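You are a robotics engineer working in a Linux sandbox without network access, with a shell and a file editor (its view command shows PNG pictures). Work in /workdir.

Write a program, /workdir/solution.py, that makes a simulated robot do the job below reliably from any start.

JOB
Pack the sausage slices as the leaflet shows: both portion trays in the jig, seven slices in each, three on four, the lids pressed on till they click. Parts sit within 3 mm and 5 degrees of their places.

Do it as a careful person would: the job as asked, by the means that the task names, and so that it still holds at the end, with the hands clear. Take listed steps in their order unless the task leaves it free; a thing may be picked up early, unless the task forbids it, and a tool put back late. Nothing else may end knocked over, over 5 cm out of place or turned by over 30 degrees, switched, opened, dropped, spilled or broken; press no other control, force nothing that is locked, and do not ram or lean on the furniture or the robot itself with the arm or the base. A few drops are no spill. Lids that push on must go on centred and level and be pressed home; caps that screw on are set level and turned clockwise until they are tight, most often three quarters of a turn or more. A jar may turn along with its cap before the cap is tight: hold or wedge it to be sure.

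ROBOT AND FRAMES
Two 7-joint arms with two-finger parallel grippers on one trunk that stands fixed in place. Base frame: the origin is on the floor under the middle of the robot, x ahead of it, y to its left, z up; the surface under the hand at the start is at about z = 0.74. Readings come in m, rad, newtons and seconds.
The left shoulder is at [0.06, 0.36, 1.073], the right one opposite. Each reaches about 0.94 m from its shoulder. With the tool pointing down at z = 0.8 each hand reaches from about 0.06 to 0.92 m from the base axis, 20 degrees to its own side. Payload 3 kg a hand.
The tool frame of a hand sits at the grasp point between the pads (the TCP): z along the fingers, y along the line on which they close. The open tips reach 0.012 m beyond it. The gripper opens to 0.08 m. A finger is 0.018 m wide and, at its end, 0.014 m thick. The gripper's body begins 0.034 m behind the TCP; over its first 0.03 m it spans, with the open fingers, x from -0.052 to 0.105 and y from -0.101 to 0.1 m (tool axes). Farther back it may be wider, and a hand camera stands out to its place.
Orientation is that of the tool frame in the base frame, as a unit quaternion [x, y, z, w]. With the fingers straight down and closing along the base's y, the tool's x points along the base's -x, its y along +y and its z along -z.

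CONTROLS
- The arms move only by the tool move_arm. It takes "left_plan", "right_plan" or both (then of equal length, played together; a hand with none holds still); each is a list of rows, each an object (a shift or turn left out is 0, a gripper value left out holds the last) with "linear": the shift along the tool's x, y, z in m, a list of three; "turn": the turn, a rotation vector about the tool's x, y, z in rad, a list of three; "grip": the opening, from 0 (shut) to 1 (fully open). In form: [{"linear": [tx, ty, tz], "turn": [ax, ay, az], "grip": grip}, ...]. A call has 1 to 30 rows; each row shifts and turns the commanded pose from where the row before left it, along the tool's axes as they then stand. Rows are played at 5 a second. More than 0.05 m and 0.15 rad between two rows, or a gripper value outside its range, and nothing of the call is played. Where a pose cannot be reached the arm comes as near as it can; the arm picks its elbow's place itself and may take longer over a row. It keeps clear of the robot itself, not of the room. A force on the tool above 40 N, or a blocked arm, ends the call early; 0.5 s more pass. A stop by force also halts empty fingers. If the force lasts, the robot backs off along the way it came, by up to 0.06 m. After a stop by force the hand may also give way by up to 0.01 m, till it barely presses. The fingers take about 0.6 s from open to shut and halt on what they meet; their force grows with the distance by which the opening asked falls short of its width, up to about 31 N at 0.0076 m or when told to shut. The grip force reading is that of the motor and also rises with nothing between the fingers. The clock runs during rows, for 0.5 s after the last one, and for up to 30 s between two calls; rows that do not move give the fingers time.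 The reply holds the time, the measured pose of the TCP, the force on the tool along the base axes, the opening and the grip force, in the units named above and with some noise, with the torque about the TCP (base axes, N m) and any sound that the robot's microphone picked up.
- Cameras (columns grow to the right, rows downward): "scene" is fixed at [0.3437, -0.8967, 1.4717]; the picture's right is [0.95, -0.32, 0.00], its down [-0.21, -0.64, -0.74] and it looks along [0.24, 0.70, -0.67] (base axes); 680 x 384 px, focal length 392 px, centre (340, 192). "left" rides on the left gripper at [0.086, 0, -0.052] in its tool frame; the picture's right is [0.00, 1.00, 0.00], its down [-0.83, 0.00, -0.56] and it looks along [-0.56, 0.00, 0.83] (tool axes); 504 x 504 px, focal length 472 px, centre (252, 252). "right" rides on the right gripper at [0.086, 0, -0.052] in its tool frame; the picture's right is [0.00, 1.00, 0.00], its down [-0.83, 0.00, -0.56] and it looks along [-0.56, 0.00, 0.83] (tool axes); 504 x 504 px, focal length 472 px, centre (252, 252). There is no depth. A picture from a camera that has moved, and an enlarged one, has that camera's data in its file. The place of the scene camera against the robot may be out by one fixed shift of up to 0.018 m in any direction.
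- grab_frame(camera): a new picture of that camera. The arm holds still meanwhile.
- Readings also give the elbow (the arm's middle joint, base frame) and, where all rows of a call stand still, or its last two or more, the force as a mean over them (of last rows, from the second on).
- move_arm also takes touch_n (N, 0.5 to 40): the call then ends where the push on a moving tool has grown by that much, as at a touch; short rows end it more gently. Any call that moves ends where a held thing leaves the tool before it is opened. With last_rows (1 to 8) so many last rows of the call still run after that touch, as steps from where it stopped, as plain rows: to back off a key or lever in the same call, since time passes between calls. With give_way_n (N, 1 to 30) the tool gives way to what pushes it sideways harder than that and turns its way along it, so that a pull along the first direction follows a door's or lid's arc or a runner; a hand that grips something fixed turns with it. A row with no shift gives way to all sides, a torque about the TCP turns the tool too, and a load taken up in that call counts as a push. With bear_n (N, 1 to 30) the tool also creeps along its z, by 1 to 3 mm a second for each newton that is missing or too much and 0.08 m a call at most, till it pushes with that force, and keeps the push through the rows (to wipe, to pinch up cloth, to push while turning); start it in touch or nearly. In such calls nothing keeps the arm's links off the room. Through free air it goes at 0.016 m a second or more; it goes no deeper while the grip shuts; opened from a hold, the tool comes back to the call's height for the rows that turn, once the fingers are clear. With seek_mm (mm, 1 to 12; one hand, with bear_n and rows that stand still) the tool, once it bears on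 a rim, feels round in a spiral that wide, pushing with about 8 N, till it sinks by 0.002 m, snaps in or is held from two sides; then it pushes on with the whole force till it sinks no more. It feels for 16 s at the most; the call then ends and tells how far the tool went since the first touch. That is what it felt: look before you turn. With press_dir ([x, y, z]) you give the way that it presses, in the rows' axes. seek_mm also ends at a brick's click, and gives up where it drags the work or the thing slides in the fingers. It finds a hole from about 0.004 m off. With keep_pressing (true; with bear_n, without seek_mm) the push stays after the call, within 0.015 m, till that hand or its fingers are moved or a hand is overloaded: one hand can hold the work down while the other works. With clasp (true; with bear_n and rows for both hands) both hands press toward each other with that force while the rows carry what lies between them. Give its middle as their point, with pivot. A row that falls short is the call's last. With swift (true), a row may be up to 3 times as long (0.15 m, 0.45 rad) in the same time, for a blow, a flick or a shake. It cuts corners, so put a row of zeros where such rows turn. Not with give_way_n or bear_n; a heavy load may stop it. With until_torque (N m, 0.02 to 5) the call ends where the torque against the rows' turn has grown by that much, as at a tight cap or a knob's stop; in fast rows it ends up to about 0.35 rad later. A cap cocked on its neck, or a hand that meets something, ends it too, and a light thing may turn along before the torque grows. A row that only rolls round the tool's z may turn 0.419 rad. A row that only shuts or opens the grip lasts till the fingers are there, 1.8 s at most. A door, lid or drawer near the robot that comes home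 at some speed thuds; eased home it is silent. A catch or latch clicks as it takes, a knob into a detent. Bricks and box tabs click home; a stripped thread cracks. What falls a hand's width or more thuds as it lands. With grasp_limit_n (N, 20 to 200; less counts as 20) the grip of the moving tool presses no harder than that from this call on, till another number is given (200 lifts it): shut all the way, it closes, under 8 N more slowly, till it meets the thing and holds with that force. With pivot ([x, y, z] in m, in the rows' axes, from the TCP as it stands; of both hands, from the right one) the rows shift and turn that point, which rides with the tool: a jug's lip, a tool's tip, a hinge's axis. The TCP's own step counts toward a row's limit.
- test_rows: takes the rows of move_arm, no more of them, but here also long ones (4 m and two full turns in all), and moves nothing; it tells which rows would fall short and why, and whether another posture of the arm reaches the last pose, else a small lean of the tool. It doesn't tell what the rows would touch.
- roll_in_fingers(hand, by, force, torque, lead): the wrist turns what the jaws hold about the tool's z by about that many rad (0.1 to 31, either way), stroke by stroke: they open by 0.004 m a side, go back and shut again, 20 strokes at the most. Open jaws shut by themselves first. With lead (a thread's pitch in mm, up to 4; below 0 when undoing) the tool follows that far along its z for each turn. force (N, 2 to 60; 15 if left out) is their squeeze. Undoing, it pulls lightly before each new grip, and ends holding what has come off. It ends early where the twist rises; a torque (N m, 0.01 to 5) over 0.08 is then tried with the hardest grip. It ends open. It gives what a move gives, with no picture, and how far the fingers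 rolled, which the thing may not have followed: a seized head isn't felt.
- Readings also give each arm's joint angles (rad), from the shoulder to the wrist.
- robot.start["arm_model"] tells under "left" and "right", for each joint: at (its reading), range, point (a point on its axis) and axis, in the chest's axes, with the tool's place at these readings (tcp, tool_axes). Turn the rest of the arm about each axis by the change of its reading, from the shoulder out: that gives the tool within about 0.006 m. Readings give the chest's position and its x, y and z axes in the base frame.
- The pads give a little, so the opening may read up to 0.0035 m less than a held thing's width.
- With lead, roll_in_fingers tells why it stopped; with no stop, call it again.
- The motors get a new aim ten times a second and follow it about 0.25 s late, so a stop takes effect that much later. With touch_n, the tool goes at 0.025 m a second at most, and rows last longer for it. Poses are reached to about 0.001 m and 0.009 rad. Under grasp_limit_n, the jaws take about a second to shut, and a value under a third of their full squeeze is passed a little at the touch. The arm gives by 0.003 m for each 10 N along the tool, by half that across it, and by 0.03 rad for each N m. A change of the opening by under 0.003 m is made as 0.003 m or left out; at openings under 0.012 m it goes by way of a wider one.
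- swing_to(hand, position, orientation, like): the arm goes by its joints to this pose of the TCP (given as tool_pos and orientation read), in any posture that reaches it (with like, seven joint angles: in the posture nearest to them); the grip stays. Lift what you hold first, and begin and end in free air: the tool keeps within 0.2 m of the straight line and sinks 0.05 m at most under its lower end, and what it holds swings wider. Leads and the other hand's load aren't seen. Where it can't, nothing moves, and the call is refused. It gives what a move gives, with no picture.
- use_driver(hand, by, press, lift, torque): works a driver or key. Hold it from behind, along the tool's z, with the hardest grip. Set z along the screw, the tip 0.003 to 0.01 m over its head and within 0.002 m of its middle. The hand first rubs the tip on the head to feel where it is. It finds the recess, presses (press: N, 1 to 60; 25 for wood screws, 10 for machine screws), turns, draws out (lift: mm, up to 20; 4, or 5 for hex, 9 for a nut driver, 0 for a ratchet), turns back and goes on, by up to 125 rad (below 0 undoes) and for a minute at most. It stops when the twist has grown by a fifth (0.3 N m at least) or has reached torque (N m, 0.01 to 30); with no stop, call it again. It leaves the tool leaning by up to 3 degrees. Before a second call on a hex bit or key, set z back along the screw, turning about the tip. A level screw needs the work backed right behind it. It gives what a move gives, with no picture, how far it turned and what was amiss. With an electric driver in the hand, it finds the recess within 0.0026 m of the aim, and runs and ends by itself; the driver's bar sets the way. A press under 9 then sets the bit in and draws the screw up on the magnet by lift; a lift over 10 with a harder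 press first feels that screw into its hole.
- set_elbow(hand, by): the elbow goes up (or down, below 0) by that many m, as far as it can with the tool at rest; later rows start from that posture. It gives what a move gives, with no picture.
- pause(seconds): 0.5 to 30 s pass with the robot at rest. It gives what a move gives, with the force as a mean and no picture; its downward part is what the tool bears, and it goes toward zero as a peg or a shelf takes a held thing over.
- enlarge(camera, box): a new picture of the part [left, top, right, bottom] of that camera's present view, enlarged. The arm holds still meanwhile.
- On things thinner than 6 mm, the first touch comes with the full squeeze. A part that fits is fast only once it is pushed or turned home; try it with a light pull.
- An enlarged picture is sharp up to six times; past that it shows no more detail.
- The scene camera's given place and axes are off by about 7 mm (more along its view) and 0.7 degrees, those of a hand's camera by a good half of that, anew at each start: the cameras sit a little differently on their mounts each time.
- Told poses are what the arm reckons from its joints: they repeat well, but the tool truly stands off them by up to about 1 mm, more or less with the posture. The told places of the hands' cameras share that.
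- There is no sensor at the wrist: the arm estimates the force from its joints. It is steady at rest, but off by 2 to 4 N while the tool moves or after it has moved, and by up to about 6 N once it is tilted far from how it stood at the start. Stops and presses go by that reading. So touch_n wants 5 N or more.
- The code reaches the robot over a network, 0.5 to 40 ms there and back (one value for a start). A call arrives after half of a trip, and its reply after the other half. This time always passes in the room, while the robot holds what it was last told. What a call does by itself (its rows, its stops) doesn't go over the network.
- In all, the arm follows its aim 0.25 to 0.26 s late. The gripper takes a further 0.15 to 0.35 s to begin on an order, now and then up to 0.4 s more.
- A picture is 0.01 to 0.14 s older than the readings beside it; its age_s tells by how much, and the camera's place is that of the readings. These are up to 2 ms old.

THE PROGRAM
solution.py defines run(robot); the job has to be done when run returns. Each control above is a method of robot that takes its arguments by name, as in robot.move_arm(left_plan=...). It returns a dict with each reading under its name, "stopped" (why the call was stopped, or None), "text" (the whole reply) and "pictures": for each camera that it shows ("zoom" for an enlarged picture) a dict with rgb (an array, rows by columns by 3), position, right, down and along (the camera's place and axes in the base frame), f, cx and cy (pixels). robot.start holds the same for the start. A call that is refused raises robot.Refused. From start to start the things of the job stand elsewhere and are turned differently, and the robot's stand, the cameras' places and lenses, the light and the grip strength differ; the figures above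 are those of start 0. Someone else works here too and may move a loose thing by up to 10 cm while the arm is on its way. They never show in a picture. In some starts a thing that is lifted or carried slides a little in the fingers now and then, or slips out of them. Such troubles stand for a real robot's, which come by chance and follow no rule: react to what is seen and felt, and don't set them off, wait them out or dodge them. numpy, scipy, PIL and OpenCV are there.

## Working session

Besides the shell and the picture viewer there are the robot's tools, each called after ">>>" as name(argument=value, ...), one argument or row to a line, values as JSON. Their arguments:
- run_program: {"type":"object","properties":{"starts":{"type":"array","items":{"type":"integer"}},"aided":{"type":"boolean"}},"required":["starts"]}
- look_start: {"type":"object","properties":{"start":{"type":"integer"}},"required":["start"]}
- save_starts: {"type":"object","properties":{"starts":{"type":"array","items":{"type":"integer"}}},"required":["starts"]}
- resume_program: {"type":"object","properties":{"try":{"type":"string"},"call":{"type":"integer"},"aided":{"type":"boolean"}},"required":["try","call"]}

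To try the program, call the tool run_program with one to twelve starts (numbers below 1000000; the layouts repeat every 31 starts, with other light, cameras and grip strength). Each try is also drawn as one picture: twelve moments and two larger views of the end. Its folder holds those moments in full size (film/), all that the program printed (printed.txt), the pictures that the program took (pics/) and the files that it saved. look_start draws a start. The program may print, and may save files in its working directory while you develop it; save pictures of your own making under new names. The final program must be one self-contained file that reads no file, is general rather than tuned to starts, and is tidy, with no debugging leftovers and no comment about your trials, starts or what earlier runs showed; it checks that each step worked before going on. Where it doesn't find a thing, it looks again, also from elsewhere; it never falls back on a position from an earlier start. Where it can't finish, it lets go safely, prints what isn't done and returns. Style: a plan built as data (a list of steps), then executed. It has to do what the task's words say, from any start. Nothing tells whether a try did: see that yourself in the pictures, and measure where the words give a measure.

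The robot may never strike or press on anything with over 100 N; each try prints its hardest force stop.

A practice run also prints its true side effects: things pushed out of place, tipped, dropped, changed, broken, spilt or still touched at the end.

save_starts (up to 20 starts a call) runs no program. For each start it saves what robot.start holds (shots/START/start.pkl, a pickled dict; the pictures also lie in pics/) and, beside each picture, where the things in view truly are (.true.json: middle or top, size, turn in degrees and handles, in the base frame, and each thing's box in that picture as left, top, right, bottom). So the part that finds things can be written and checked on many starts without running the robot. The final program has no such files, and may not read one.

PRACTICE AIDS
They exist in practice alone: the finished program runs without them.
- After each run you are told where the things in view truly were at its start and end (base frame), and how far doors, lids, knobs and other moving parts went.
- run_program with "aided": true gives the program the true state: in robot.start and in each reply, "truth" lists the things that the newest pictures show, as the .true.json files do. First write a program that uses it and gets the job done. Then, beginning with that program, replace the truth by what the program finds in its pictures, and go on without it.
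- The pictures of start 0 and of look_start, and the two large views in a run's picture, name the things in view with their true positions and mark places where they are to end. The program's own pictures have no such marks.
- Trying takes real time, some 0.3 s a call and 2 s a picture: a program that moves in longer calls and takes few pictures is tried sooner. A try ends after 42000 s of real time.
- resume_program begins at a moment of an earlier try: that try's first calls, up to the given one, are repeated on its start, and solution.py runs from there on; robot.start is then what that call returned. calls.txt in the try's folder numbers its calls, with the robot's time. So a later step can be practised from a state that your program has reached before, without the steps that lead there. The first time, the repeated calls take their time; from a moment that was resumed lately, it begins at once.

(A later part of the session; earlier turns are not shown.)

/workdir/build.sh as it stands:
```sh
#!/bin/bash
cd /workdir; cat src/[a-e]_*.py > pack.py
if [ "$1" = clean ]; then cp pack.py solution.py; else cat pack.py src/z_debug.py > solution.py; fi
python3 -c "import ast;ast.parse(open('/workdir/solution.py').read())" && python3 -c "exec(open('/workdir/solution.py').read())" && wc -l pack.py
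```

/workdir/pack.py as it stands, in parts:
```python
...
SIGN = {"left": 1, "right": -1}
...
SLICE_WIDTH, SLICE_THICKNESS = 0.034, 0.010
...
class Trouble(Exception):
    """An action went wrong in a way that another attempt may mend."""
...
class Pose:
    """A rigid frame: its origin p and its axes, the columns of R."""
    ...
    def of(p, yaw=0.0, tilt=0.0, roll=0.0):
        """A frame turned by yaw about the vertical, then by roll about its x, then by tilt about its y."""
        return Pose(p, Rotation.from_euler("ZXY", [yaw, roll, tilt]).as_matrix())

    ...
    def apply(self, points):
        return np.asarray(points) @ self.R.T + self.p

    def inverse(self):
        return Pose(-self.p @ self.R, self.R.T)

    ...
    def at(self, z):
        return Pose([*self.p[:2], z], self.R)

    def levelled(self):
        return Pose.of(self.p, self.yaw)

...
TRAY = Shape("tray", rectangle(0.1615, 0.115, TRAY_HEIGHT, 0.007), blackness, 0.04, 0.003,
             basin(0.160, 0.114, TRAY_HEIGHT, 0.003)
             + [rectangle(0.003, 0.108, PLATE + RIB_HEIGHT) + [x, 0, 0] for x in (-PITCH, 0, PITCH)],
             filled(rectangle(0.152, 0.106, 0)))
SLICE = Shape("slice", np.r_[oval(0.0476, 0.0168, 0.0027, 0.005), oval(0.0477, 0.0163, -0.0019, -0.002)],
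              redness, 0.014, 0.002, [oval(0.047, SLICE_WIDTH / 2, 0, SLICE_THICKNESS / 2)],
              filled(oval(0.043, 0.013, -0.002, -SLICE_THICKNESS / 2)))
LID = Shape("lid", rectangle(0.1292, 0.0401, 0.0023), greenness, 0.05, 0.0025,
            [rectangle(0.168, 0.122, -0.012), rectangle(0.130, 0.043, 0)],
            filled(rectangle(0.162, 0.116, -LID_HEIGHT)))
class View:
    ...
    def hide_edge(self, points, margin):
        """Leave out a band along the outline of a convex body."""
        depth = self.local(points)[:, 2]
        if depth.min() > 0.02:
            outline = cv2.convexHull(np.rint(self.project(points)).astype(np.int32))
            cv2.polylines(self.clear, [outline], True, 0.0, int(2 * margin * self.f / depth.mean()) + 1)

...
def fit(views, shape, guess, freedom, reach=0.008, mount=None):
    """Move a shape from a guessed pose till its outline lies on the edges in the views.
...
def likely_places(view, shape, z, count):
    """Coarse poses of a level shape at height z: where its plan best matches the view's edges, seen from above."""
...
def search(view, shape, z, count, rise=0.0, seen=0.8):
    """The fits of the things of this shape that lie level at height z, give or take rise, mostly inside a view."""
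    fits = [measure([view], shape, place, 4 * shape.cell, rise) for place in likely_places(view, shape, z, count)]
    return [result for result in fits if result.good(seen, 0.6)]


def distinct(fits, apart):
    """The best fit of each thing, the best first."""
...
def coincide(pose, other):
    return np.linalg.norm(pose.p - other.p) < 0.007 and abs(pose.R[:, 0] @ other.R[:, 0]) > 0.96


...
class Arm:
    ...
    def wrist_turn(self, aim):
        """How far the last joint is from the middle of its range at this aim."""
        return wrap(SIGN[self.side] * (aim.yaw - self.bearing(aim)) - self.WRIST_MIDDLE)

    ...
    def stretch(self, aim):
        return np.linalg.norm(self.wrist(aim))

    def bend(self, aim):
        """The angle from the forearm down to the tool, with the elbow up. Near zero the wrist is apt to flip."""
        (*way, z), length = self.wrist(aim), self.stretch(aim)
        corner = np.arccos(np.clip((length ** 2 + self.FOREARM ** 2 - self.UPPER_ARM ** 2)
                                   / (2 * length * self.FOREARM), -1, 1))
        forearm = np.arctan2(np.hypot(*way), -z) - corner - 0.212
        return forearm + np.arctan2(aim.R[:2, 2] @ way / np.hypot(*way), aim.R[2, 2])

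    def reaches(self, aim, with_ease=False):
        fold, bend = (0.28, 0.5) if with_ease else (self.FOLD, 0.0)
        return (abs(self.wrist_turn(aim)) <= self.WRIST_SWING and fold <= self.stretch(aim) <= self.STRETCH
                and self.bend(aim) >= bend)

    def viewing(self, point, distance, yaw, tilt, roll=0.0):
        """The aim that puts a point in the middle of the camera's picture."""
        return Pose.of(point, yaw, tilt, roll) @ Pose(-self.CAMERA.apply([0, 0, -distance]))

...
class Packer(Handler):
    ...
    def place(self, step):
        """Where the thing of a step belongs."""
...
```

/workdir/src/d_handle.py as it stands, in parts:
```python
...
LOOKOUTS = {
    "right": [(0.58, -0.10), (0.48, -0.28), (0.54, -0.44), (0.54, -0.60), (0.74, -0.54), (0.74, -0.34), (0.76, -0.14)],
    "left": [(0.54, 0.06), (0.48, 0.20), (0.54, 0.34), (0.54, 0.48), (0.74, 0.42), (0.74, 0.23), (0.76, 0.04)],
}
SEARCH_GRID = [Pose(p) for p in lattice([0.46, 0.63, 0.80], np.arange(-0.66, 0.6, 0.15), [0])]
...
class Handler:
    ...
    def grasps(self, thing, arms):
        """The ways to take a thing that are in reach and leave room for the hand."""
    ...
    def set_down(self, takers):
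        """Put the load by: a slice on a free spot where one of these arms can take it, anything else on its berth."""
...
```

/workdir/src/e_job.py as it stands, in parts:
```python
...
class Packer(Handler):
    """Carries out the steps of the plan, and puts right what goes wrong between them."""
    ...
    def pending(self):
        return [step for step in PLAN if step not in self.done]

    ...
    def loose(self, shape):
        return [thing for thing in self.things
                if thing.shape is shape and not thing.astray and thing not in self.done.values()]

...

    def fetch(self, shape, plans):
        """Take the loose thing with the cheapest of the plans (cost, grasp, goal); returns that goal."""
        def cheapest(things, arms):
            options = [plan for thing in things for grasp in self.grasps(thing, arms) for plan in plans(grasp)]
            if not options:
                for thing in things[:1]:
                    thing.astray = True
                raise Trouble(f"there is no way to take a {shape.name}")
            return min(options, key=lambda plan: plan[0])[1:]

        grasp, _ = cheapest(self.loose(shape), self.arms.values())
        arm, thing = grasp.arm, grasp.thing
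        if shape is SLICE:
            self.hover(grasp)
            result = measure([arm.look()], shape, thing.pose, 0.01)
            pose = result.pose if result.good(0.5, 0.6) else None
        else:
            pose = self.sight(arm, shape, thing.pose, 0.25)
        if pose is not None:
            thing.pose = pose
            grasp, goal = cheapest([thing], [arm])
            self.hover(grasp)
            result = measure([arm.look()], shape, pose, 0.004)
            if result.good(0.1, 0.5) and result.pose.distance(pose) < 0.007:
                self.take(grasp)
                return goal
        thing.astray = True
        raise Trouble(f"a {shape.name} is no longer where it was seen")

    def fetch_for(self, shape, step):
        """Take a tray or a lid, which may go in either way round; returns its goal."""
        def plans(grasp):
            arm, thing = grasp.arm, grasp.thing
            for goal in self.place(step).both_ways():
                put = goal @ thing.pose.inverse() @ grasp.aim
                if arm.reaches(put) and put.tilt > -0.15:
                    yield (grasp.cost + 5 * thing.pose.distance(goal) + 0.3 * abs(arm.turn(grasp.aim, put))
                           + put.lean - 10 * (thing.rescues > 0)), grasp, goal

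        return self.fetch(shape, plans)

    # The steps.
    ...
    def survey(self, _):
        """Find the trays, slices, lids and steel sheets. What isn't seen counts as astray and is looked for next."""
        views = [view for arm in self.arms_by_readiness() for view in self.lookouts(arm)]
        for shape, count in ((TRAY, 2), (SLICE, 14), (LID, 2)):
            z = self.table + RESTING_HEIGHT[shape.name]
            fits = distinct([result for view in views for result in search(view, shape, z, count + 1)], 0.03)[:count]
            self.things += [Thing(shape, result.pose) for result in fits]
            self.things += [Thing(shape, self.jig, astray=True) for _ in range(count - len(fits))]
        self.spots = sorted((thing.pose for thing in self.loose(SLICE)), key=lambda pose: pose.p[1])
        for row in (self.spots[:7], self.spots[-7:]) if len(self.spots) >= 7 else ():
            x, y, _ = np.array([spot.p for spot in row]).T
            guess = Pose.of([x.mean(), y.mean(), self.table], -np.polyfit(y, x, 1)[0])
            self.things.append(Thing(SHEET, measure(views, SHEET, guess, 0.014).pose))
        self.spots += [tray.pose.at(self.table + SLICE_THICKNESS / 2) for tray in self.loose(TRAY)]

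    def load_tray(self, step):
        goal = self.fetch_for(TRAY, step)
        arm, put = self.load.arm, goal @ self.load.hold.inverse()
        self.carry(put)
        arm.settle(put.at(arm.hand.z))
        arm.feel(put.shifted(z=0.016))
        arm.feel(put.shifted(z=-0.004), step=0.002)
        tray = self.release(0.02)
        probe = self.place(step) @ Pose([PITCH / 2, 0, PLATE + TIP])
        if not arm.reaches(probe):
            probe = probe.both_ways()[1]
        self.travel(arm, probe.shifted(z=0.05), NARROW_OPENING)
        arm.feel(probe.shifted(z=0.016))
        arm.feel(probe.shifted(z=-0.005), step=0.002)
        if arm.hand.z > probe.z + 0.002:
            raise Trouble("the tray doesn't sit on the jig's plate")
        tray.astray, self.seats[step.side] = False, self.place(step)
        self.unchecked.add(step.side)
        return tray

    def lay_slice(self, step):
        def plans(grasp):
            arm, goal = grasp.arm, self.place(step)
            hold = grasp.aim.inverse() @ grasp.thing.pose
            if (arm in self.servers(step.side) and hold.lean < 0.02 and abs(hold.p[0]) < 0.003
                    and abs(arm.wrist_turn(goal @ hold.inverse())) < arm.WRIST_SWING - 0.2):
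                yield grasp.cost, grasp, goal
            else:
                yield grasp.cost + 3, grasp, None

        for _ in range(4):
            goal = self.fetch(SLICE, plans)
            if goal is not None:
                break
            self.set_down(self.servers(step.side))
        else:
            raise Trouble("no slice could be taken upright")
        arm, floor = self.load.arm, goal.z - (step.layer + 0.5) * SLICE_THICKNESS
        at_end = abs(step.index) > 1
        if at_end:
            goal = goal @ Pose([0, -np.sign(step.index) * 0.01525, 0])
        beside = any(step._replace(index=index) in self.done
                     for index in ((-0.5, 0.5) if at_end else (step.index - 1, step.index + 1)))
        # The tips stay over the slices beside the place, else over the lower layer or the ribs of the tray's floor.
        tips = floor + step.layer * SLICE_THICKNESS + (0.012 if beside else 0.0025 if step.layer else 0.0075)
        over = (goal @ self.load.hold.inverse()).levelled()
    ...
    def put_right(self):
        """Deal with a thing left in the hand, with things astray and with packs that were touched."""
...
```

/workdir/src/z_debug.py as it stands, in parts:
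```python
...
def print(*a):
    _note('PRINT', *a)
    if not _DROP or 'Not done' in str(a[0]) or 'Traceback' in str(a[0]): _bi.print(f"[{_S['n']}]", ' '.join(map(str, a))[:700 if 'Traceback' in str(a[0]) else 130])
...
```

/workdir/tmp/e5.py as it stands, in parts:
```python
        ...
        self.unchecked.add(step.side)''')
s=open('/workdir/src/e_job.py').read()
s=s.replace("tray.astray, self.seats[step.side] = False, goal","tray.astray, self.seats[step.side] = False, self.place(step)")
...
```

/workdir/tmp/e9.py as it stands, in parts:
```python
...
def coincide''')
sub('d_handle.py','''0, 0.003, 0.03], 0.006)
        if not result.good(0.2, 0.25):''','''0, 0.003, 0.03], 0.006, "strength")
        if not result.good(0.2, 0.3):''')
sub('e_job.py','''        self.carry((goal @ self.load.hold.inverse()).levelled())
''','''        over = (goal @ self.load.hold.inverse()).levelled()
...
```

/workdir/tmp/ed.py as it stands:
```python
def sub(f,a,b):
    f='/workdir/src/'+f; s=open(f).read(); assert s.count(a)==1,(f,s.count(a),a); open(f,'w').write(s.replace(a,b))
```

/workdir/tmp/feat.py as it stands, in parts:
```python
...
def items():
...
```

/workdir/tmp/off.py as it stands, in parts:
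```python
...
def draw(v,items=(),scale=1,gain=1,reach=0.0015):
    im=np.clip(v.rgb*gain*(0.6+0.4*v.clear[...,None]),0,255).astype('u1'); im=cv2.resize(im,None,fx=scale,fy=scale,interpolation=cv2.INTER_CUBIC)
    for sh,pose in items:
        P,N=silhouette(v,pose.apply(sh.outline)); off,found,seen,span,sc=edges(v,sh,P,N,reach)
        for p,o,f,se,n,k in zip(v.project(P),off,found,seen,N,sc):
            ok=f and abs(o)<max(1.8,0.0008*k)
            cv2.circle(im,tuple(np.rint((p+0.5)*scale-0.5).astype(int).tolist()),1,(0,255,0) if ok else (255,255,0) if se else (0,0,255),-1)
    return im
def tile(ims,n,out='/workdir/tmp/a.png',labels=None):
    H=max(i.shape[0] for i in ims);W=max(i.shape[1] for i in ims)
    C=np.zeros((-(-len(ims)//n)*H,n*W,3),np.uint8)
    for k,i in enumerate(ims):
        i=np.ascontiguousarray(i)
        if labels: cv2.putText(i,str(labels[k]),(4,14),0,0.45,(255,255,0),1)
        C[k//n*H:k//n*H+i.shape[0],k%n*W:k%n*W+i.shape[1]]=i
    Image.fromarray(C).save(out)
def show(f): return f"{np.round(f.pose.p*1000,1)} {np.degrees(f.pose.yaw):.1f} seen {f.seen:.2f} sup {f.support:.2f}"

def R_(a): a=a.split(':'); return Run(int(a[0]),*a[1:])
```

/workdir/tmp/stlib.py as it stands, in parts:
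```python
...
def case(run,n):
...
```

View /workdir/tmp/a.png

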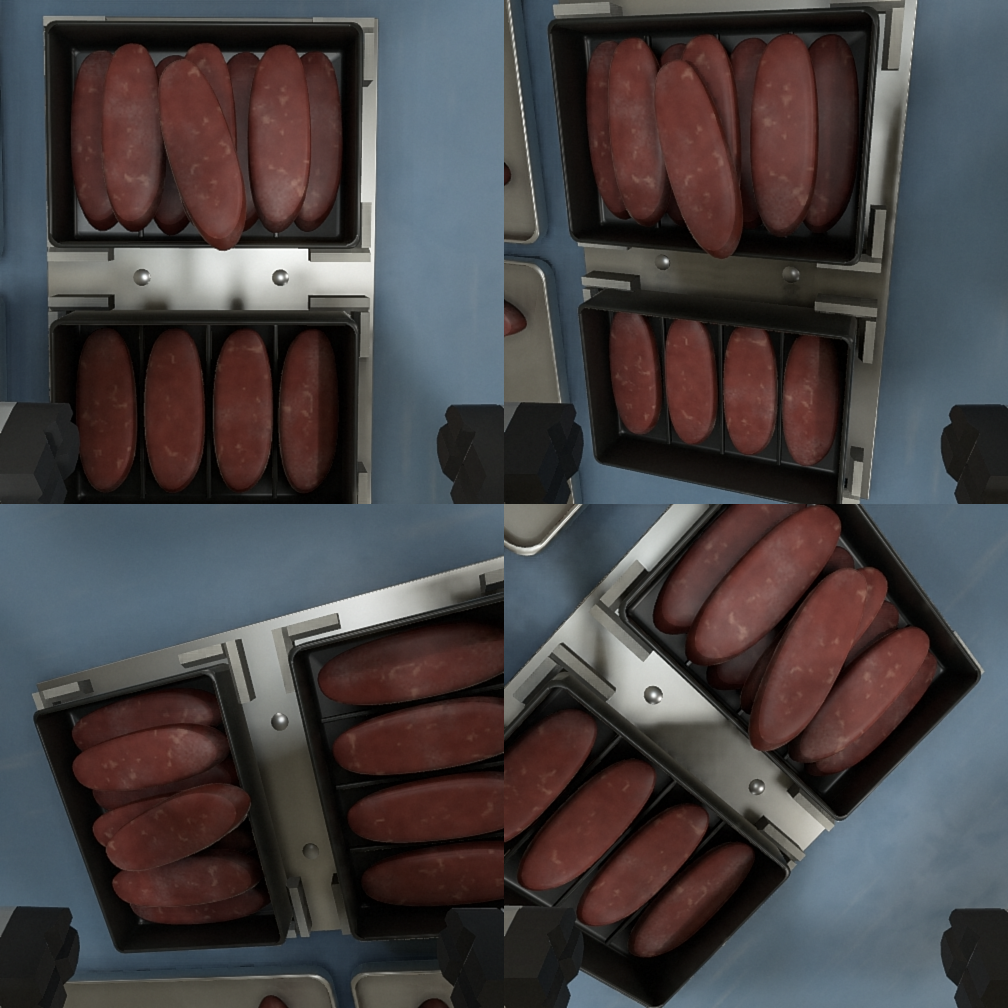

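```bash
cd /workdir/tmp && ls -t | head -40; grep -l strays.pkl *.py; ls ../runs/*/strays.pkl | wc -l; nproc
```

```text
a.png
t1.py
e1.py
yawerr.py
kin.npy
kin.py
jn.py
cp.py
track.py
bias.py
fin.py
smoke.py
sw.py
e9.py
e8.py
tr4.py
traycases.pkl
tr3.py
tr2.py
tr1.py
st2.py
e7.py
e6.py
st1.py
stlib.py
off.py
e5.py
e4.py
e3.py
e2.py
st0.py
gr.py
rd.py
t28.py
t27.py
t26.py
t25.py
t24.py
t23.py
t22.py
st0.py
st2.py
stlib.py
35
2
```

```bash
cd /workdir/tmp && cat stlib.py st2.py; cat tr4.py | head -40
```

```text
from off import *
SH={s.name:s for s in (JIG,SHEET,TRAY,SLICE,LID)}
def case(run,n):
    r=R_(run) if isinstance(run,str) else run
    s=[s for s in pickle.load(open(r.dir+'/strays.pkl','rb')) if s['n']==n][0]
    ns=[m for m in sorted(r.file) if m<=n][-s['nviews']:]
    views=[r.view(m) for m in ns]; known=[Pose(*k) for k in s['known']]
    relief=Relief(s['table'],[Pose(p,R).apply(b) for nm,p,R,a in s['things'] if not a for b in SH[nm].bodies])
    T={}
    for m in ns:
        for t in r.truth(m):
            if tshape(t) is SH[s['shape']] and 'sheet' not in t['name']: T[tuple(t['centre'])]=t
    un=[t for t in T.values() if min([np.linalg.norm(tpose(t).p-k.p) for k in known]+[1])>0.005]
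    return views,SH[s['shape']],s['z'],known,relief,un
from stlib import *
for a in sys.argv[1:]:
    run,ns=a.split('/'); r=R_(run)
    for n in (map(int,ns.split(',')) if ns else [s['n'] for s in pickle.load(open(r.dir+'/strays.pkl','rb'))]):
        views,shape,z,known,relief,un=case(r,n); t=time.time(); DBG.clear()
        p=find_stray(views,shape,z,known,relief)
        d=lambda f:f"{f.seen:.2f}/{f.support:.2f}"
        o=f"{run} {n} {shape.name} {time.time()-t:.0f}s "
        if DBG: o+=f"rough {' '.join(d(f) for f in DBG['rough'][:2])} free {d(DBG['free'])} rest {d(DBG['resting'])} "
        if p is None: print(o,'NONE',[(t['centre'],t['tilt']) for t in un]); continue
        tr=min(un,key=lambda t:np.linalg.norm(tpose(t).p-p.p),default=None)
        print(o,np.round(np.degrees([p.yaw,p.tilt,p.roll])),*(['FALSE',p.p] if tr is None else [tr['tilt']]+[f"| {np.round((f.pose.p-tpose(tr).p)*1000,1)} {np.degrees(f.pose.lean):.0f}" for f in (DBG['free'],DBG['resting'])]))
from off import *
def mk(c):
    run,n,rgb,p,R,f,ce,clear,gp,gR,t,bias=c
    v=View(dict(position=p,right=R[:,0],down=R[:,1],along=R[:,2],f=f,cx=ce[0]+.5,cy=ce[1]+.5,rgb=rgb),Pose([0,0,0]),np.zeros(6)); v.clear=clear.astype('f4')
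    return v,Pose(gp,gR),t+(bias if bias is not None else 0)
def drops(v,pose):
    P,N=silhouette(v,pose.apply(TRAY.outline)); px=v.project(P)[:,None]; o=np.linspace(-1.5,1.5,7)
    a,ca=v.sample(blackness,px+(o-1.3)[None,:,None]*N[:,None]); b,cb=v.sample(blackness,px+(o+1.3)[None,:,None]*N[:,None])
    return np.where(ca&cb,a-b,0).max(1)
C=pickle.load(open('traycases.pkl','rb')); res={}
for c in C:
    v,goal,t=mk(c); fr=[0.005,0.005,0,0,0,0.075]
    f0=fit([v],TRAY,goal,fr,0.005)
    fs=[fit([v],TRAY,f0.pose@Pose([x,y,0]),fr,0.0015) for x,y in [(0,0),(.0018,0),(-.0018,0),(0,.0018),(0,-.0018),(.0034,0),(-.0034,0)]]
    D=[np.maximum(drops(v,f.pose),0) for f in fs]
    for name,sc in dict(old=[f.support for f in fs[:5]],lin=[d.mean() for d in D],sqrt=[np.sqrt(d).mean() for d in D],cap=[np.minimum(d,.25).mean() for d in D]).items():
        res.setdefault(name,[]).append((fs[int(np.argmax(sc))].pose.p[:2]-t)*1000)
    res.setdefault('first',[]).append((f0.pose.p[:2]-t)*1000)
for k,e in res.items():
    e=np.array(e); bad=np.nonzero(np.abs(e).max(1)>1.5)[0]
    print(k,len(e),'mean',e.mean(0),'sd',e.std(0),'bad',len(bad),[(C[i][0],C[i][1],np.round(e[i],1).tolist()) for i in bad][:8])
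```

```bash
cd /workdir/tmp && cat > st3.py <<'EOF'
from stlib import *
def variant(views, shape, z, known, relief, hide):
    def best(guesses):
        fits = [fit(views, shape, guess, freedom, 0.008) for guess in guesses]
        return distinct([result for result in fits if -0.01 < result.pose.z - z < 0.06 and result.seen > 0.25 and not any(coincide(result.pose,k) for k in known)], 0.01)
    def along_sight(eye, pose, rise):
        return eye + (pose.p - eye) * (z + rise - eye[2]) / (pose.z - eye[2])
    freedom, rises = [0.015, 0.015, 0.015, 0.5, 0.3, 0.2], (0.0, 0.011, 0.022, 0.033)
    rolls = (0, -0.6, 0.6, -1.2, 1.2) if shape is SLICE else (0, -0.25, 0.25)
    leans = [(0, roll) for roll in rolls] + [(-0.3, 0), (0.3, 0)]
    places = [(view.camera.p, place) for view in views for place in likely_places(view, shape, z + 0.015, 16 if shape is SLICE else 4)]
    if hide:
        for view, pose in product(views, known): view.hide_edge(pose.apply(shape.outline), 0.003)
    rough = best(Pose(along_sight(eye, place, rise), place.R) for eye, place in places for rise in rises)
    fine = best(Pose.of(along_sight(views[0].camera.p, result.pose, rise), result.pose.yaw, tilt, roll) for result in rough[:4] for rise in rises for tilt, roll in leans)
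    return rough,fine
if __name__=='__main__':
  for a in sys.argv[1:]:
    run,ns=a.split('/'); r=R_(run)
    for n in map(int,ns.split(',')):
        for hide in (1,0):
            views,shape,z,known,relief,un=case(r,n)
            rough,fine=variant(views,shape,z,known,relief,hide)
            print(run,n,'hide',hide,[(t['centre'],t['yaw'],t['tilt']) for t in un])
            for f in rough[:3]: print('    rough',show(f))
            for f in fine[:3]: print('    fine',show(f), round(np.degrees(f.pose.lean)))
EOF
python3 st3.py 29:17/589,598,607,615
```

```text
29:17 589 hide 1 [([0.583, -0.143, 0.777], -73.0, 5)]
    rough [ 617.4 -197.3  769. ] -6.6 seen 0.48 sup 0.35
    rough [ 534.5 -201.8  759.6] 3.3 seen 0.62 sup 0.32
    rough [ 520.3 -143.1  790.7] -87.0 seen 0.49 sup 0.34
    fine [ 666.1 -171.2  758.1] -83.0 seen 0.67 sup 0.43 66
    fine [ 653.3 -159.5  780.2] -89.0 seen 0.77 sup 0.39 55
    fine [ 615.6 -198.2  777.4] -12.7 seen 0.57 sup 0.39 38
29:17 589 hide 0 [([0.583, -0.143, 0.777], -73.0, 5)]
    rough [ 582.6 -142.2  776.7] -73.6 seen 1.00 sup 0.80
    rough [522.3  -2.2 769.8] -80.8 seen 0.90 sup 0.44
    rough [ 641.8 -160.4  750.8] 87.2 seen 0.93 sup 0.44
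    fine [ 582.6 -142.3  776.6] -73.4 seen 1.00 sup 0.80 7
    fine [523.4  -1.4 767.7] -103.2 seen 0.96 sup 0.49 30
    fine [ 644.8 -157.5  748.4] 90.5 seen 0.94 sup 0.47 49
29:17 598 hide 1 [([0.583, -0.143, 0.777], -73.0, 5)]
    rough [ 659.1 -177.1  748.4] -81.2 seen 0.78 sup 0.39
    rough [ 660.  -145.9  745.4] -88.9 seen 0.70 sup 0.38
    rough [ 643.8 -178.5  785.9] 86.2 seen 0.62 sup 0.24
    fine [ 666.1 -151.8  757. ] -83.9 seen 0.81 sup 0.48 68
    fine [ 659.  -178.   754.7] -74.6 seen 0.81 sup 0.38 37
    fine [ 653.3 -152.5  771. ] -92.2 seen 0.59 sup 0.34 72
29:17 598 hide 0 [([0.583, -0.143, 0.777], -73.0, 5)]
    rough [ 582.1 -141.4  776.9] -73.7 seen 0.90 sup 0.83
    rough [ 542.9 -156.9  770.9] -91.2 seen 0.93 sup 0.60
    rough [ 582.9 -155.1  770.8] -88.8 seen 1.00 sup 0.40
    fine [ 582.1 -141.3  776.9] -73.7 seen 0.90 sup 0.84 6
    fine [ 544.  -152.3  770.9] -91.8 seen 0.85 sup 0.62 12
    fine [ 582.4 -152.9  771.6] -89.5 seen 1.00 sup 0.47 13
29:17 607 hide 1 [([0.583, -0.143, 0.777], -73.0, 5)]
    rough [ 628.6 -208.   742.6] 1.7 seen 0.39 sup 0.46
    rough [ 802.1 -277.1  794.1] 84.9 seen 0.52 sup 0.32
    rough [ 718.5 -255.9  750.3] -91.0 seen 0.79 sup 0.28
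    fine [ 628.9 -215.1  756.9] -38.9 seen 0.36 sup 0.61 78
    fine [ 712.3 -469.9  764.5] -90.1 seen 0.83 sup 0.37 68
    fine [ 825.8 -265.1  764.2] 88.7 seen 0.37 sup 0.42 50
29:17 607 hide 0 [([0.583, -0.143, 0.777], -73.0, 5)]
    rough [ 628.6 -208.   742.6] 1.7 seen 0.41 sup 0.44
    rough [ 802.1 -277.1  794.1] 84.9 seen 0.52 sup 0.32
    rough [ 718.5 -255.9  750.3] -91.0 seen 0.79 sup 0.28
    fine [ 628.9 -215.1  756.9] -38.9 seen 0.37 sup 0.59 78
    fine [ 712.3 -469.9  764.5] -90.1 seen 0.83 sup 0.37 68
    fine [ 825.8 -265.1  764.2] 88.7 seen 0.37 sup 0.42 50
29:17 615 hide 1 [([0.583, -0.143, 0.777], -73.0, 5)]
    rough [ 803.4 -665.7  753.4] -2.1 seen 0.26 sup 0.44
    rough [ 712.4 -385.7  768. ] -109.6 seen 0.72 sup 0.34
    rough [ 797.4 -653.7  764.6] -2.6 seen 0.31 sup 0.38
    fine [ 713.2 -390.5  765.1] -100.8 seen 0.76 sup 0.41 62
    fine [ 713.2 -489.9  764.1] -92.4 seen 1.00 sup 0.34 61
    fine [ 808.9 -666.5  752.6] 7.2 seen 0.26 sup 0.46 42
29:17 615 hide 0 [([0.583, -0.143, 0.777], -73.0, 5)]
    rough [ 803.4 -665.7  753.4] -2.1 seen 0.26 sup 0.44
    rough [ 712.4 -385.7  768. ] -109.6 seen 0.72 sup 0.34
    rough [ 797.4 -653.7  764.6] -2.6 seen 0.31 sup 0.38
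    fine [ 713.2 -390.5  765.1] -100.8 seen 0.76 sup 0.41 62
    fine [ 713.2 -489.9  764.1] -92.4 seen 1.00 sup 0.34 61
    fine [ 808.9 -666.5  752.6] 7.2 seen 0.26 sup 0.46 42
```

```bash
cd /workdir/tmp && cat > st4.py <<'EOF'
from st3 import *
import os
part=int(sys.argv[1]); out=[]
runs=sorted(glob.glob('/workdir/runs/*/strays.pkl'))
jobs=[]
for f in runs:
    d=f.split('/')[-2]; run=f"{int(d[:3])}:{d.split('start')[1]}"
    try: r=R_(run); S=pickle.load(open(f,'rb'))
    except Exception as e: continue
    nones=0
    for s in S:
        if 'things' not in s: continue
        if s['found'] is None:
            nones+=1
            if nones>6: continue
        jobs.append((run,s['n']))
print(len(jobs),flush=True)
for run,n in jobs[part::2]:
    try:
        r=R_(run)
        for hide in (1,0):
            views,shape,z,known,relief,un=case(r,n)
            rough,fine=variant(views,shape,z,known,relief,hide)
            out.append(dict(run=run,n=n,hide=hide,shape=shape.name,un=un,known=[(k.p,k.R) for k in known],table=relief.heights.min(),fine=[(f.pose.p,f.pose.R,f.seen,f.support) for f in fine[:4]]))
    except Exception as e: print(run,n,repr(e),flush=True)
    pickle.dump(out,open(f'st4_{part}.pkl','wb'))
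EOF
export OMP_NUM_THREADS=1 OPENBLAS_NUM_THREADS=1; (python3 st4.py 0 > st4_0.txt 2>&1 &) ; (python3 st4.py 1 > st4_1.txt 2>&1 &); sleep 45; cat st4_0.txt; cat ../runs/029_start18/notes.txt | awk '/set_lid/{f=1} f' | cut -c1-150 | grep -v 'best_fit slice' | head -70
```

```text
259
[ 737] set_lid  right
[ 737] gauge_seat right
[ 740]     measure tray moved [-0.0, -1.6, -0.0] 0.1 seen 1.00 sup 0.97 ERR [0.4, 0.0, 0.5] 0.3 tilt 0/0
[ 743]     measure tray moved [-0.4, 0.5, -0.0] 0.0 seen 1.00 sup 0.82 ERR [0.0, 2.1, 0.5] 0.2 tilt 0/0
[ 745]     measure lid moved [0.2, 0.9, -0.0] 0.0 seen 1.00 sup 0.87 
[ 748]     measure lid moved [-0.4, -0.1, -0.0] 0.1 seen 1.00 sup 0.87 
[ 748]     grasp right [585.0, -627.0, 764.0] [90.0, -0.0, 0.0] open 0.062 hold [0.0, 0.0, -2.0]
[ 751]     pinch 0.0377 14.8
[ 753]     in hand
[ 754]     best_fit lid moved [-0.2, 0.2, 0.0] -0.1 seen 0.34 sup 1.00 
[ 760]     measure lid moved [1.3, 0.1, -0.8] -0.1 seen 1.00 sup 1.00 
[ 760] press_lid  right
[ 762]     right STOP stopped in row 15 (right hand): the force on the tool changed by as much as was asked; the commanded pose now lies on the row's 
[ 771]     right   ['heard: snap'] [632.1, -203.5, 804.0] [-4.9, -0.8, 18.0] 0.0139
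[ 773] set_lid  left
[ 773] gauge_seat left
[ 777]     measure tray moved [0.3, -0.0, 0.0] 0.0 seen 1.00 sup 0.91 ERR [-0.4, 1.1, 0.5] 0.2 tilt 0/0
[ 780]     measure tray moved [0.6, -0.2, 0.0] -0.1 seen 1.00 sup 0.93 ERR [-0.1, 1.0, 0.5] 0.1 tilt 0/0
[ 782]     measure lid moved [-0.4, -0.6, -0.0] 0.4 seen 1.00 sup 0.87 
[ 785]     measure lid moved [-1.4, 0.1, -0.0] -0.1 seen 1.00 sup 0.99 
[ 785]     grasp left [562.0, 271.0, 764.0] [2.0, 0.0, -0.0] open 0.062 hold [0.0, 0.0, -2.0]
[ 788]     pinch 0.0377 14.5
[ 789]     left STOP TEST DROP left the tool  [563.3, 270.6, 828.5] [2.0, 1.5, 0.4] 0.0517
[ 789] PRINT set_lid left: the left arm was stopped: TEST DROP left the tool
[ 791] rescue lid
[ 800]     stray lid 4s [561.0, 274.0, 761.0] [3.0, 0.0, -0.0] 
[ 800] set_lid  left
[ 800] gauge_seat left
[ 802]     measure tray moved [-0.2, -0.2, -0.0] 0.0 seen 1.00 sup 0.92 ERR [-0.4, 0.9, 0.5] 0.2 tilt 0/0
[ 805]     measure tray moved [0.3, -0.3, -0.0] -0.0 seen 1.00 sup 0.94 ERR [0.0, 0.7, 0.5] 0.1 tilt 0/0
[ 807]     measure lid moved [-0.1, 0.4, -0.0] -0.0 seen 1.00 sup 0.91 
[ 810]     measure lid moved [-0.9, -0.3, 0.0] 0.0 seen 1.00 sup 0.91 
[ 810]     grasp left [561.0, 274.0, 763.0] [3.0, 0.0, -0.0] open 0.062 hold [-0.0, 0.0, -2.0]
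[ 814]     pinch 0.0374 14.9
[ 816]     in hand
[ 817]     best_fit lid moved [-0.2, 0.3, 0.1] 0.0 seen 0.35 sup 1.00 
[ 824]     measure lid moved [-0.3, -0.3, 0.2] 0.2 seen 1.00 sup 1.00 
[ 824] press_lid  left
[ 827]     left STOP stopped in row 14 (left hand): the force on the tool changed by as much as was asked; the commanded pose now lies on the row's li
[ 838]     left   ['heard: snap'] [632.1, -53.0, 804.1] [-4.7, 2.8, 19.8] 0.0143
[ 840] centre_pack  right
[ 844]     measure lid moved [-0.3, 0.7, -0.0] -0.0 seen 1.00 sup 0.90 
[ 844]     measure jig moved [0.5, -0.3, 0.0] 0.0 seen 0.24 sup 1.00 
[ 844] centre_pack  left
[ 845]     elbow right [314.0, -275.0, 1260.0] 
[ 847]     measure lid moved [-0.3, -0.7, -0.0] 0.1 seen 1.00 sup 0.89 
[ 847]     measure jig moved [0.9, -0.6, -0.0] 0.0 seen 0.19 sup 1.00 
[ 848] real 1786 s drops 8
```

```bash
cd /workdir/tmp && cat > e1.py <<'EOF'
from ed import sub
f='e_job.py'
sub(f,'''    def fetch(self, shape, plans):
        """Take the loose thing with the cheapest of the plans (cost, grasp, goal); returns that goal."""
        def cheapest(things, arms):
            options = [plan for thing in things for grasp in self.grasps(thing, arms) for plan in plans(grasp)]
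            if not options:
                for thing in things[:1]:
                    thing.astray = True
                raise Trouble(f"there is no way to take a {shape.name}")
            return min(options, key=lambda plan: plan[0])[1:]

        grasp, _ = cheapest(self.loose(shape), self.arms.values())
        arm, thing = grasp.arm, grasp.thing
''','''    def fetch(self, candidates, plans):
        """Take the candidate with the cheapest of the plans (cost, grasp, goal); returns that goal."""
        def cheapest(things, arms):
            options = [plan for thing in things for grasp in self.grasps(thing, arms) for plan in plans(grasp)]
            if not options:
                things[0].astray = True
                raise Trouble(f"there is no way to take a {things[0].shape.name}")
            return min(options, key=lambda plan: plan[0])[1:]

        grasp, _ = cheapest(candidates, self.arms.values())
        arm, thing, shape = grasp.arm, grasp.thing, grasp.thing.shape
''')
sub(f,'''        return self.fetch(shape, plans)
''','''        return self.fetch(self.loose(shape), plans)

    def fetch_slice(self, step):
        """Take a slice from a pack's own side with the hand upright, by way of a nearer spot if need be."""
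        def plans(grasp):
            arm, hold = grasp.arm, grasp.aim.inverse() @ grasp.thing.pose
            upright = (hold.lean < 0.02 and abs(hold.p[0]) < 0.003
                       and abs(arm.wrist_turn(goal @ hold.inverse())) < arm.WRIST_SWING - 0.2)
            if arm in servers and upright:
                yield grasp.cost, grasp, goal
            else:
                yield grasp.cost + (3 if arm in servers else 5), grasp, None

        goal, servers = self.place(step), self.servers(step.side)
        needed = sum(other.action == step.action and other.side == step.side for other in self.pending())
        candidates = sorted(self.loose(SLICE), key=lambda thing: -SIGN[step.side] * thing.pose.p[1])[:needed]
        for _ in range(4):
            if self.fetch(candidates, plans) is not None:
                return goal
            candidates = [self.load.thing]
            self.set_down(servers)
            self.put_right()
        raise Trouble("no slice could be taken upright")
''')
s=open('/workdir/src/e_job.py').read()
a=s.index('    def lay_slice(self, step):'); b=s.index('        arm, floor = self.load.arm, goal.z')
s=s[:a]+'    def lay_slice(self, step):\n        goal = self.fetch_slice(step)\n'+s[b:]
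open('/workdir/src/e_job.py','w').write(s)
sub(f,'''        self.spots += [tray.pose.at(self.table + SLICE_THICKNESS / 2) for tray in self.loose(TRAY)]
''','')
sub(f,'''        tray.astray, self.seats[step.side] = False, self.place(step)
''','''        tray.astray, self.seats[step.side] = False, self.place(step)
        self.spots.append(tray.berth.levelled().at(self.table + SLICE_THICKNESS / 2))
''')
sub(f,'''            self.set_down(servers)
            self.put_right()
''','''            self.set_down(servers)
            if candidates[0].astray:
                raise Trouble("there is no free spot for a slice")
''')
f='d_handle.py'
sub(f,'''    "right": [(0.58, -0.10), (0.48, -0.28), (0.54, -0.44), (0.54, -0.60), (0.74, -0.54), (0.74, -0.34), (0.76, -0.14)],
    "left": [(0.54, 0.06), (0.48, 0.20), (0.54, 0.34), (0.54, 0.48), (0.74, 0.42), (0.74, 0.23), (0.76, 0.04)],
''','''    "right": [(0.58, -0.10), (0.44, -0.08), (0.48, -0.28), (0.54, -0.44), (0.54, -0.60),
              (0.74, -0.54), (0.74, -0.34), (0.76, -0.14)],
    "left": [(0.54, 0.06), (0.44, 0.06), (0.48, 0.20), (0.54, 0.34), (0.54, 0.48),
             (0.74, 0.42), (0.74, 0.23), (0.76, 0.04)],
''')
EOF
python3 e1.py; cd ..; ./build.sh; cd tmp; cat > t1.py <<'EOF'
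from off import *
r=R_('29:19')
class Rob: start=r.start
P=Packer(Rob())
for side,arm in P.arms.items():
    for x,y in LOOKOUTS[side]:
        a=arm.viewing([x, y, 0.74], 0.40, 0.0, 0.45 if x < 0.6 else 0.15); print(side,x,y,round(arm.stretch(a),3),round(arm.bend(a),2),arm.reaches(a,True))
ns=[n for n in sorted(r.file) if 48<n<=77]
V=[r.view(n) for n in ns]; ims=[]
for n,v in zip(ns,V):
    F=search(v,TRAY,0.7413,3,seen=0.5)
    for f in F: print(n,show(f))
    if F: ims.append(draw(v,[(TRAY,f.pose) for f in F]))
tile(ims,3)
EOF
python3 t1.py
```

```text
1364 pack.py
right 0.58 -0.1 0.614 1.61 True
right 0.44 -0.08 0.503 1.45 True
right 0.48 -0.28 0.48 1.5 True
right 0.54 -0.44 0.534 1.54 True
right 0.54 -0.6 0.572 1.55 True
right 0.74 -0.54 0.584 1.26 True
right 0.74 -0.34 0.56 1.23 True
right 0.76 -0.14 0.614 1.3 True
left 0.54 0.06 0.595 1.57 True
left 0.44 0.06 0.513 1.45 True
left 0.48 0.2 0.495 1.49 True
left 0.54 0.34 0.53 1.54 True
left 0.54 0.48 0.54 1.54 True
left 0.74 0.42 0.563 1.23 True
left 0.74 0.23 0.573 1.24 True
left 0.76 0.04 0.651 1.37 True
50 [399.7  38.5 741.3] 79.2 seen 0.68 sup 0.98
50 [409.4  59.9 741.3] -10.9 seen 0.71 sup 0.70
52 [400.9  41.6 741.3] 79.4 seen 0.61 sup 0.88
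54 [525.4 518.3 741.3] 0.2 seen 0.58 sup 0.72
54 [742.4 296.  741.3] -89.7 seen 0.55 sup 0.67
58 [769.4 300.3 741.3] -88.9 seen 0.90 sup 0.61
67 [ 595.3 -346.3  741.3] -9.0 seen 1.00 sup 0.72
67 [ 572.8 -342.6  741.3] -9.1 seen 1.00 sup 0.63
69 [ 595.1 -346.7  741.3] -9.0 seen 1.00 sup 0.94
71 [ 525.  -776.4  741.3] 0.1 seen 0.59 sup 0.71
75 [ 777.8 -223.2  741.3] 1.4 seen 1.00 sup 0.68
75 [ 593.  -346.5  741.3] -8.9 seen 0.66 sup 0.93
75 [ 619.4 -350.7  741.3] -8.9 seen 0.76 sup 0.67
77 [ 779.  -213.9  741.3] 1.0 seen 1.00 sup 0.65
77 [775.8 -14.3 741.3] 0.9 seen 0.99 sup 0.64
```

View /workdir/tmp/a.png

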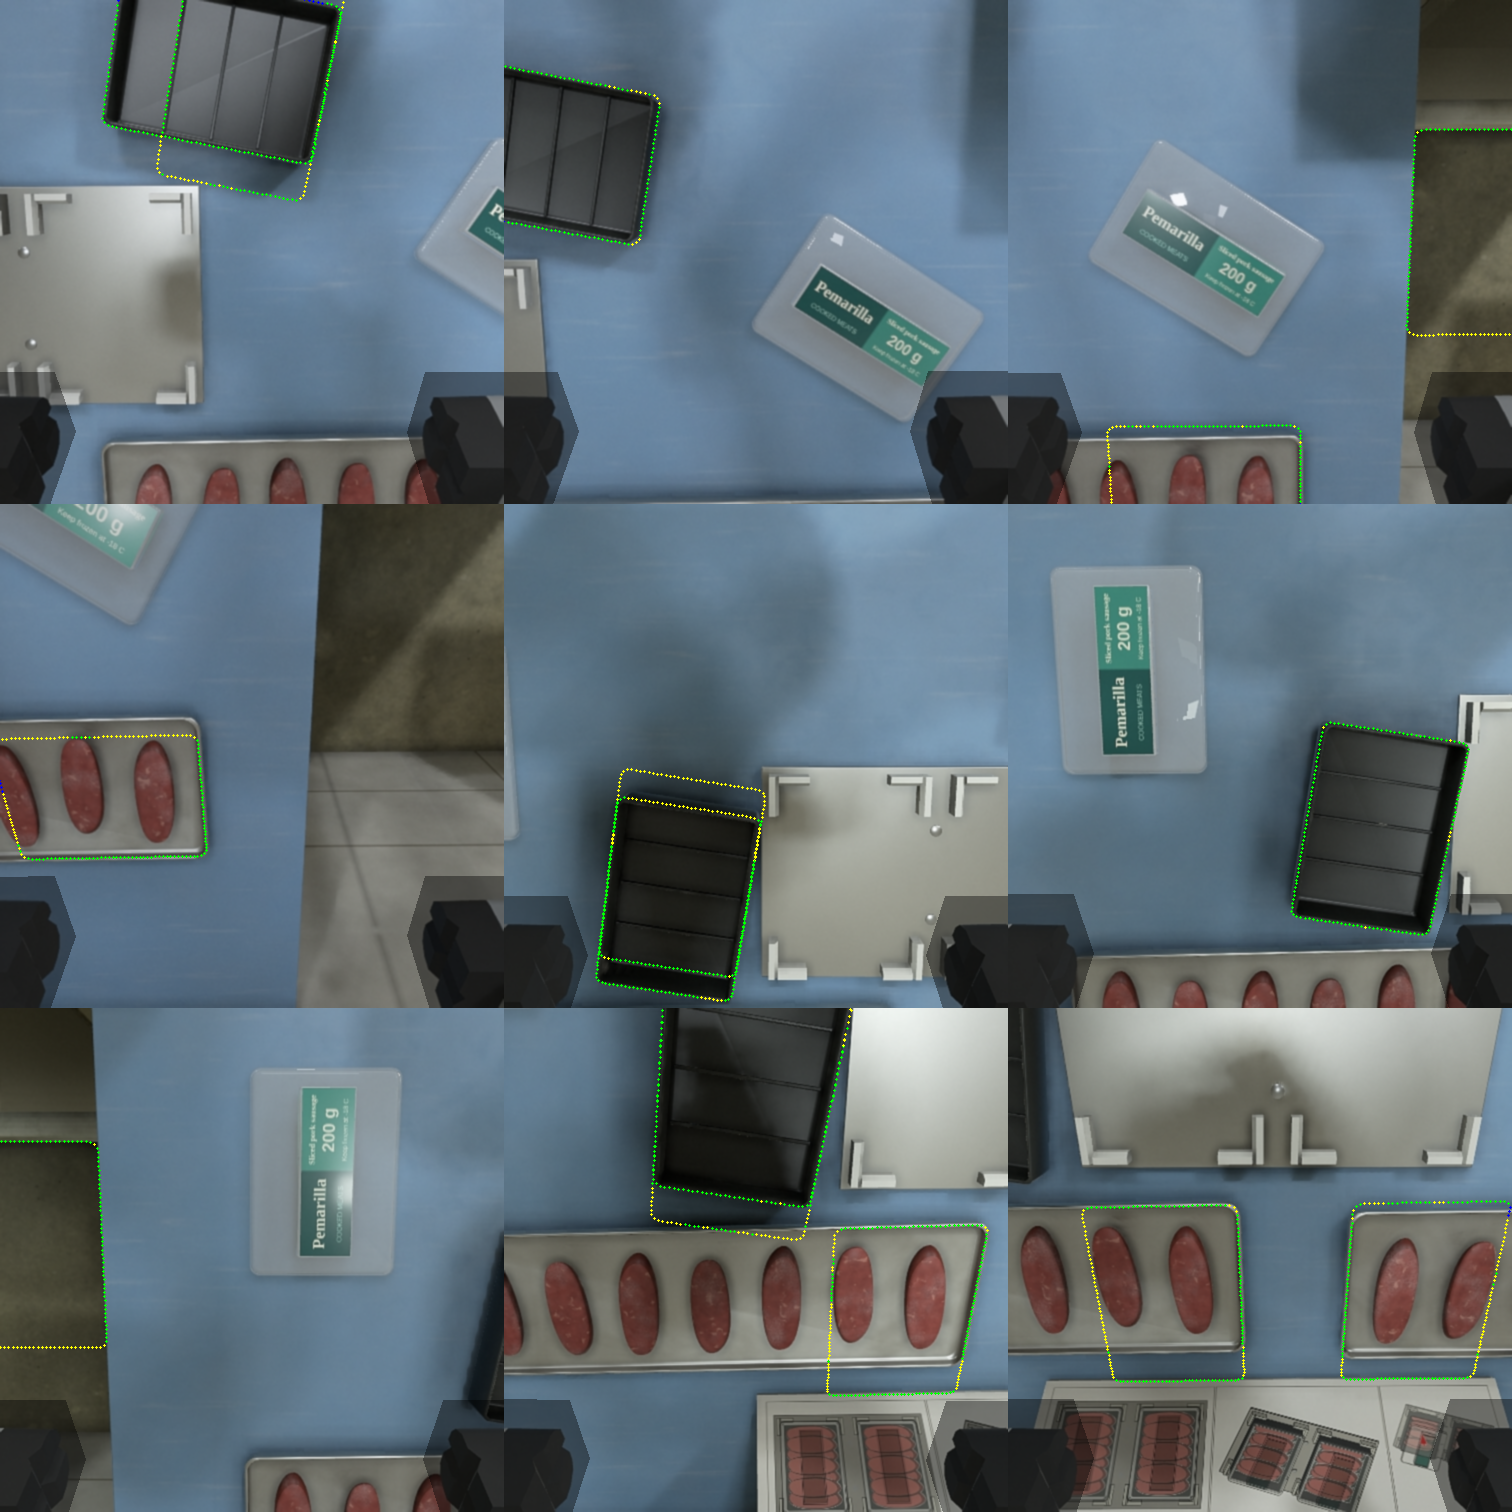

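```bash
cd /workdir/tmp && cat > e1.py <<'EOF'
from ed import sub
f='e_job.py'
sub(f,'''        for shape, count in ((TRAY, 2), (SLICE, 14), (LID, 2)):
''','''        for shape, count, apart in ((TRAY, 2, 0.1), (SLICE, 14, 0.03), (LID, 2, 0.1)):
''')
sub(f,'''search(view, shape, z, count + 1)], 0.03)[:count]''','''search(view, shape, z, count + 1)], apart)[:count]''')
EOF
python3 e1.py; sleep 560; python3 -c "
import pickle
print([len(pickle.load(open(f'st4_{i}.pkl','rb')))//2 for i in (0,1)])"; cat st4_?.txt
```

```text
[41, 43]
259
259
```

```bash
cd /workdir/tmp && while pgrep -f st4.py >/dev/null; do sleep 5; done; echo finished
```

```text
Still running in the background as job /tmp/bash_jobs.1000/37801a0b82d3 (pid 8529).
```

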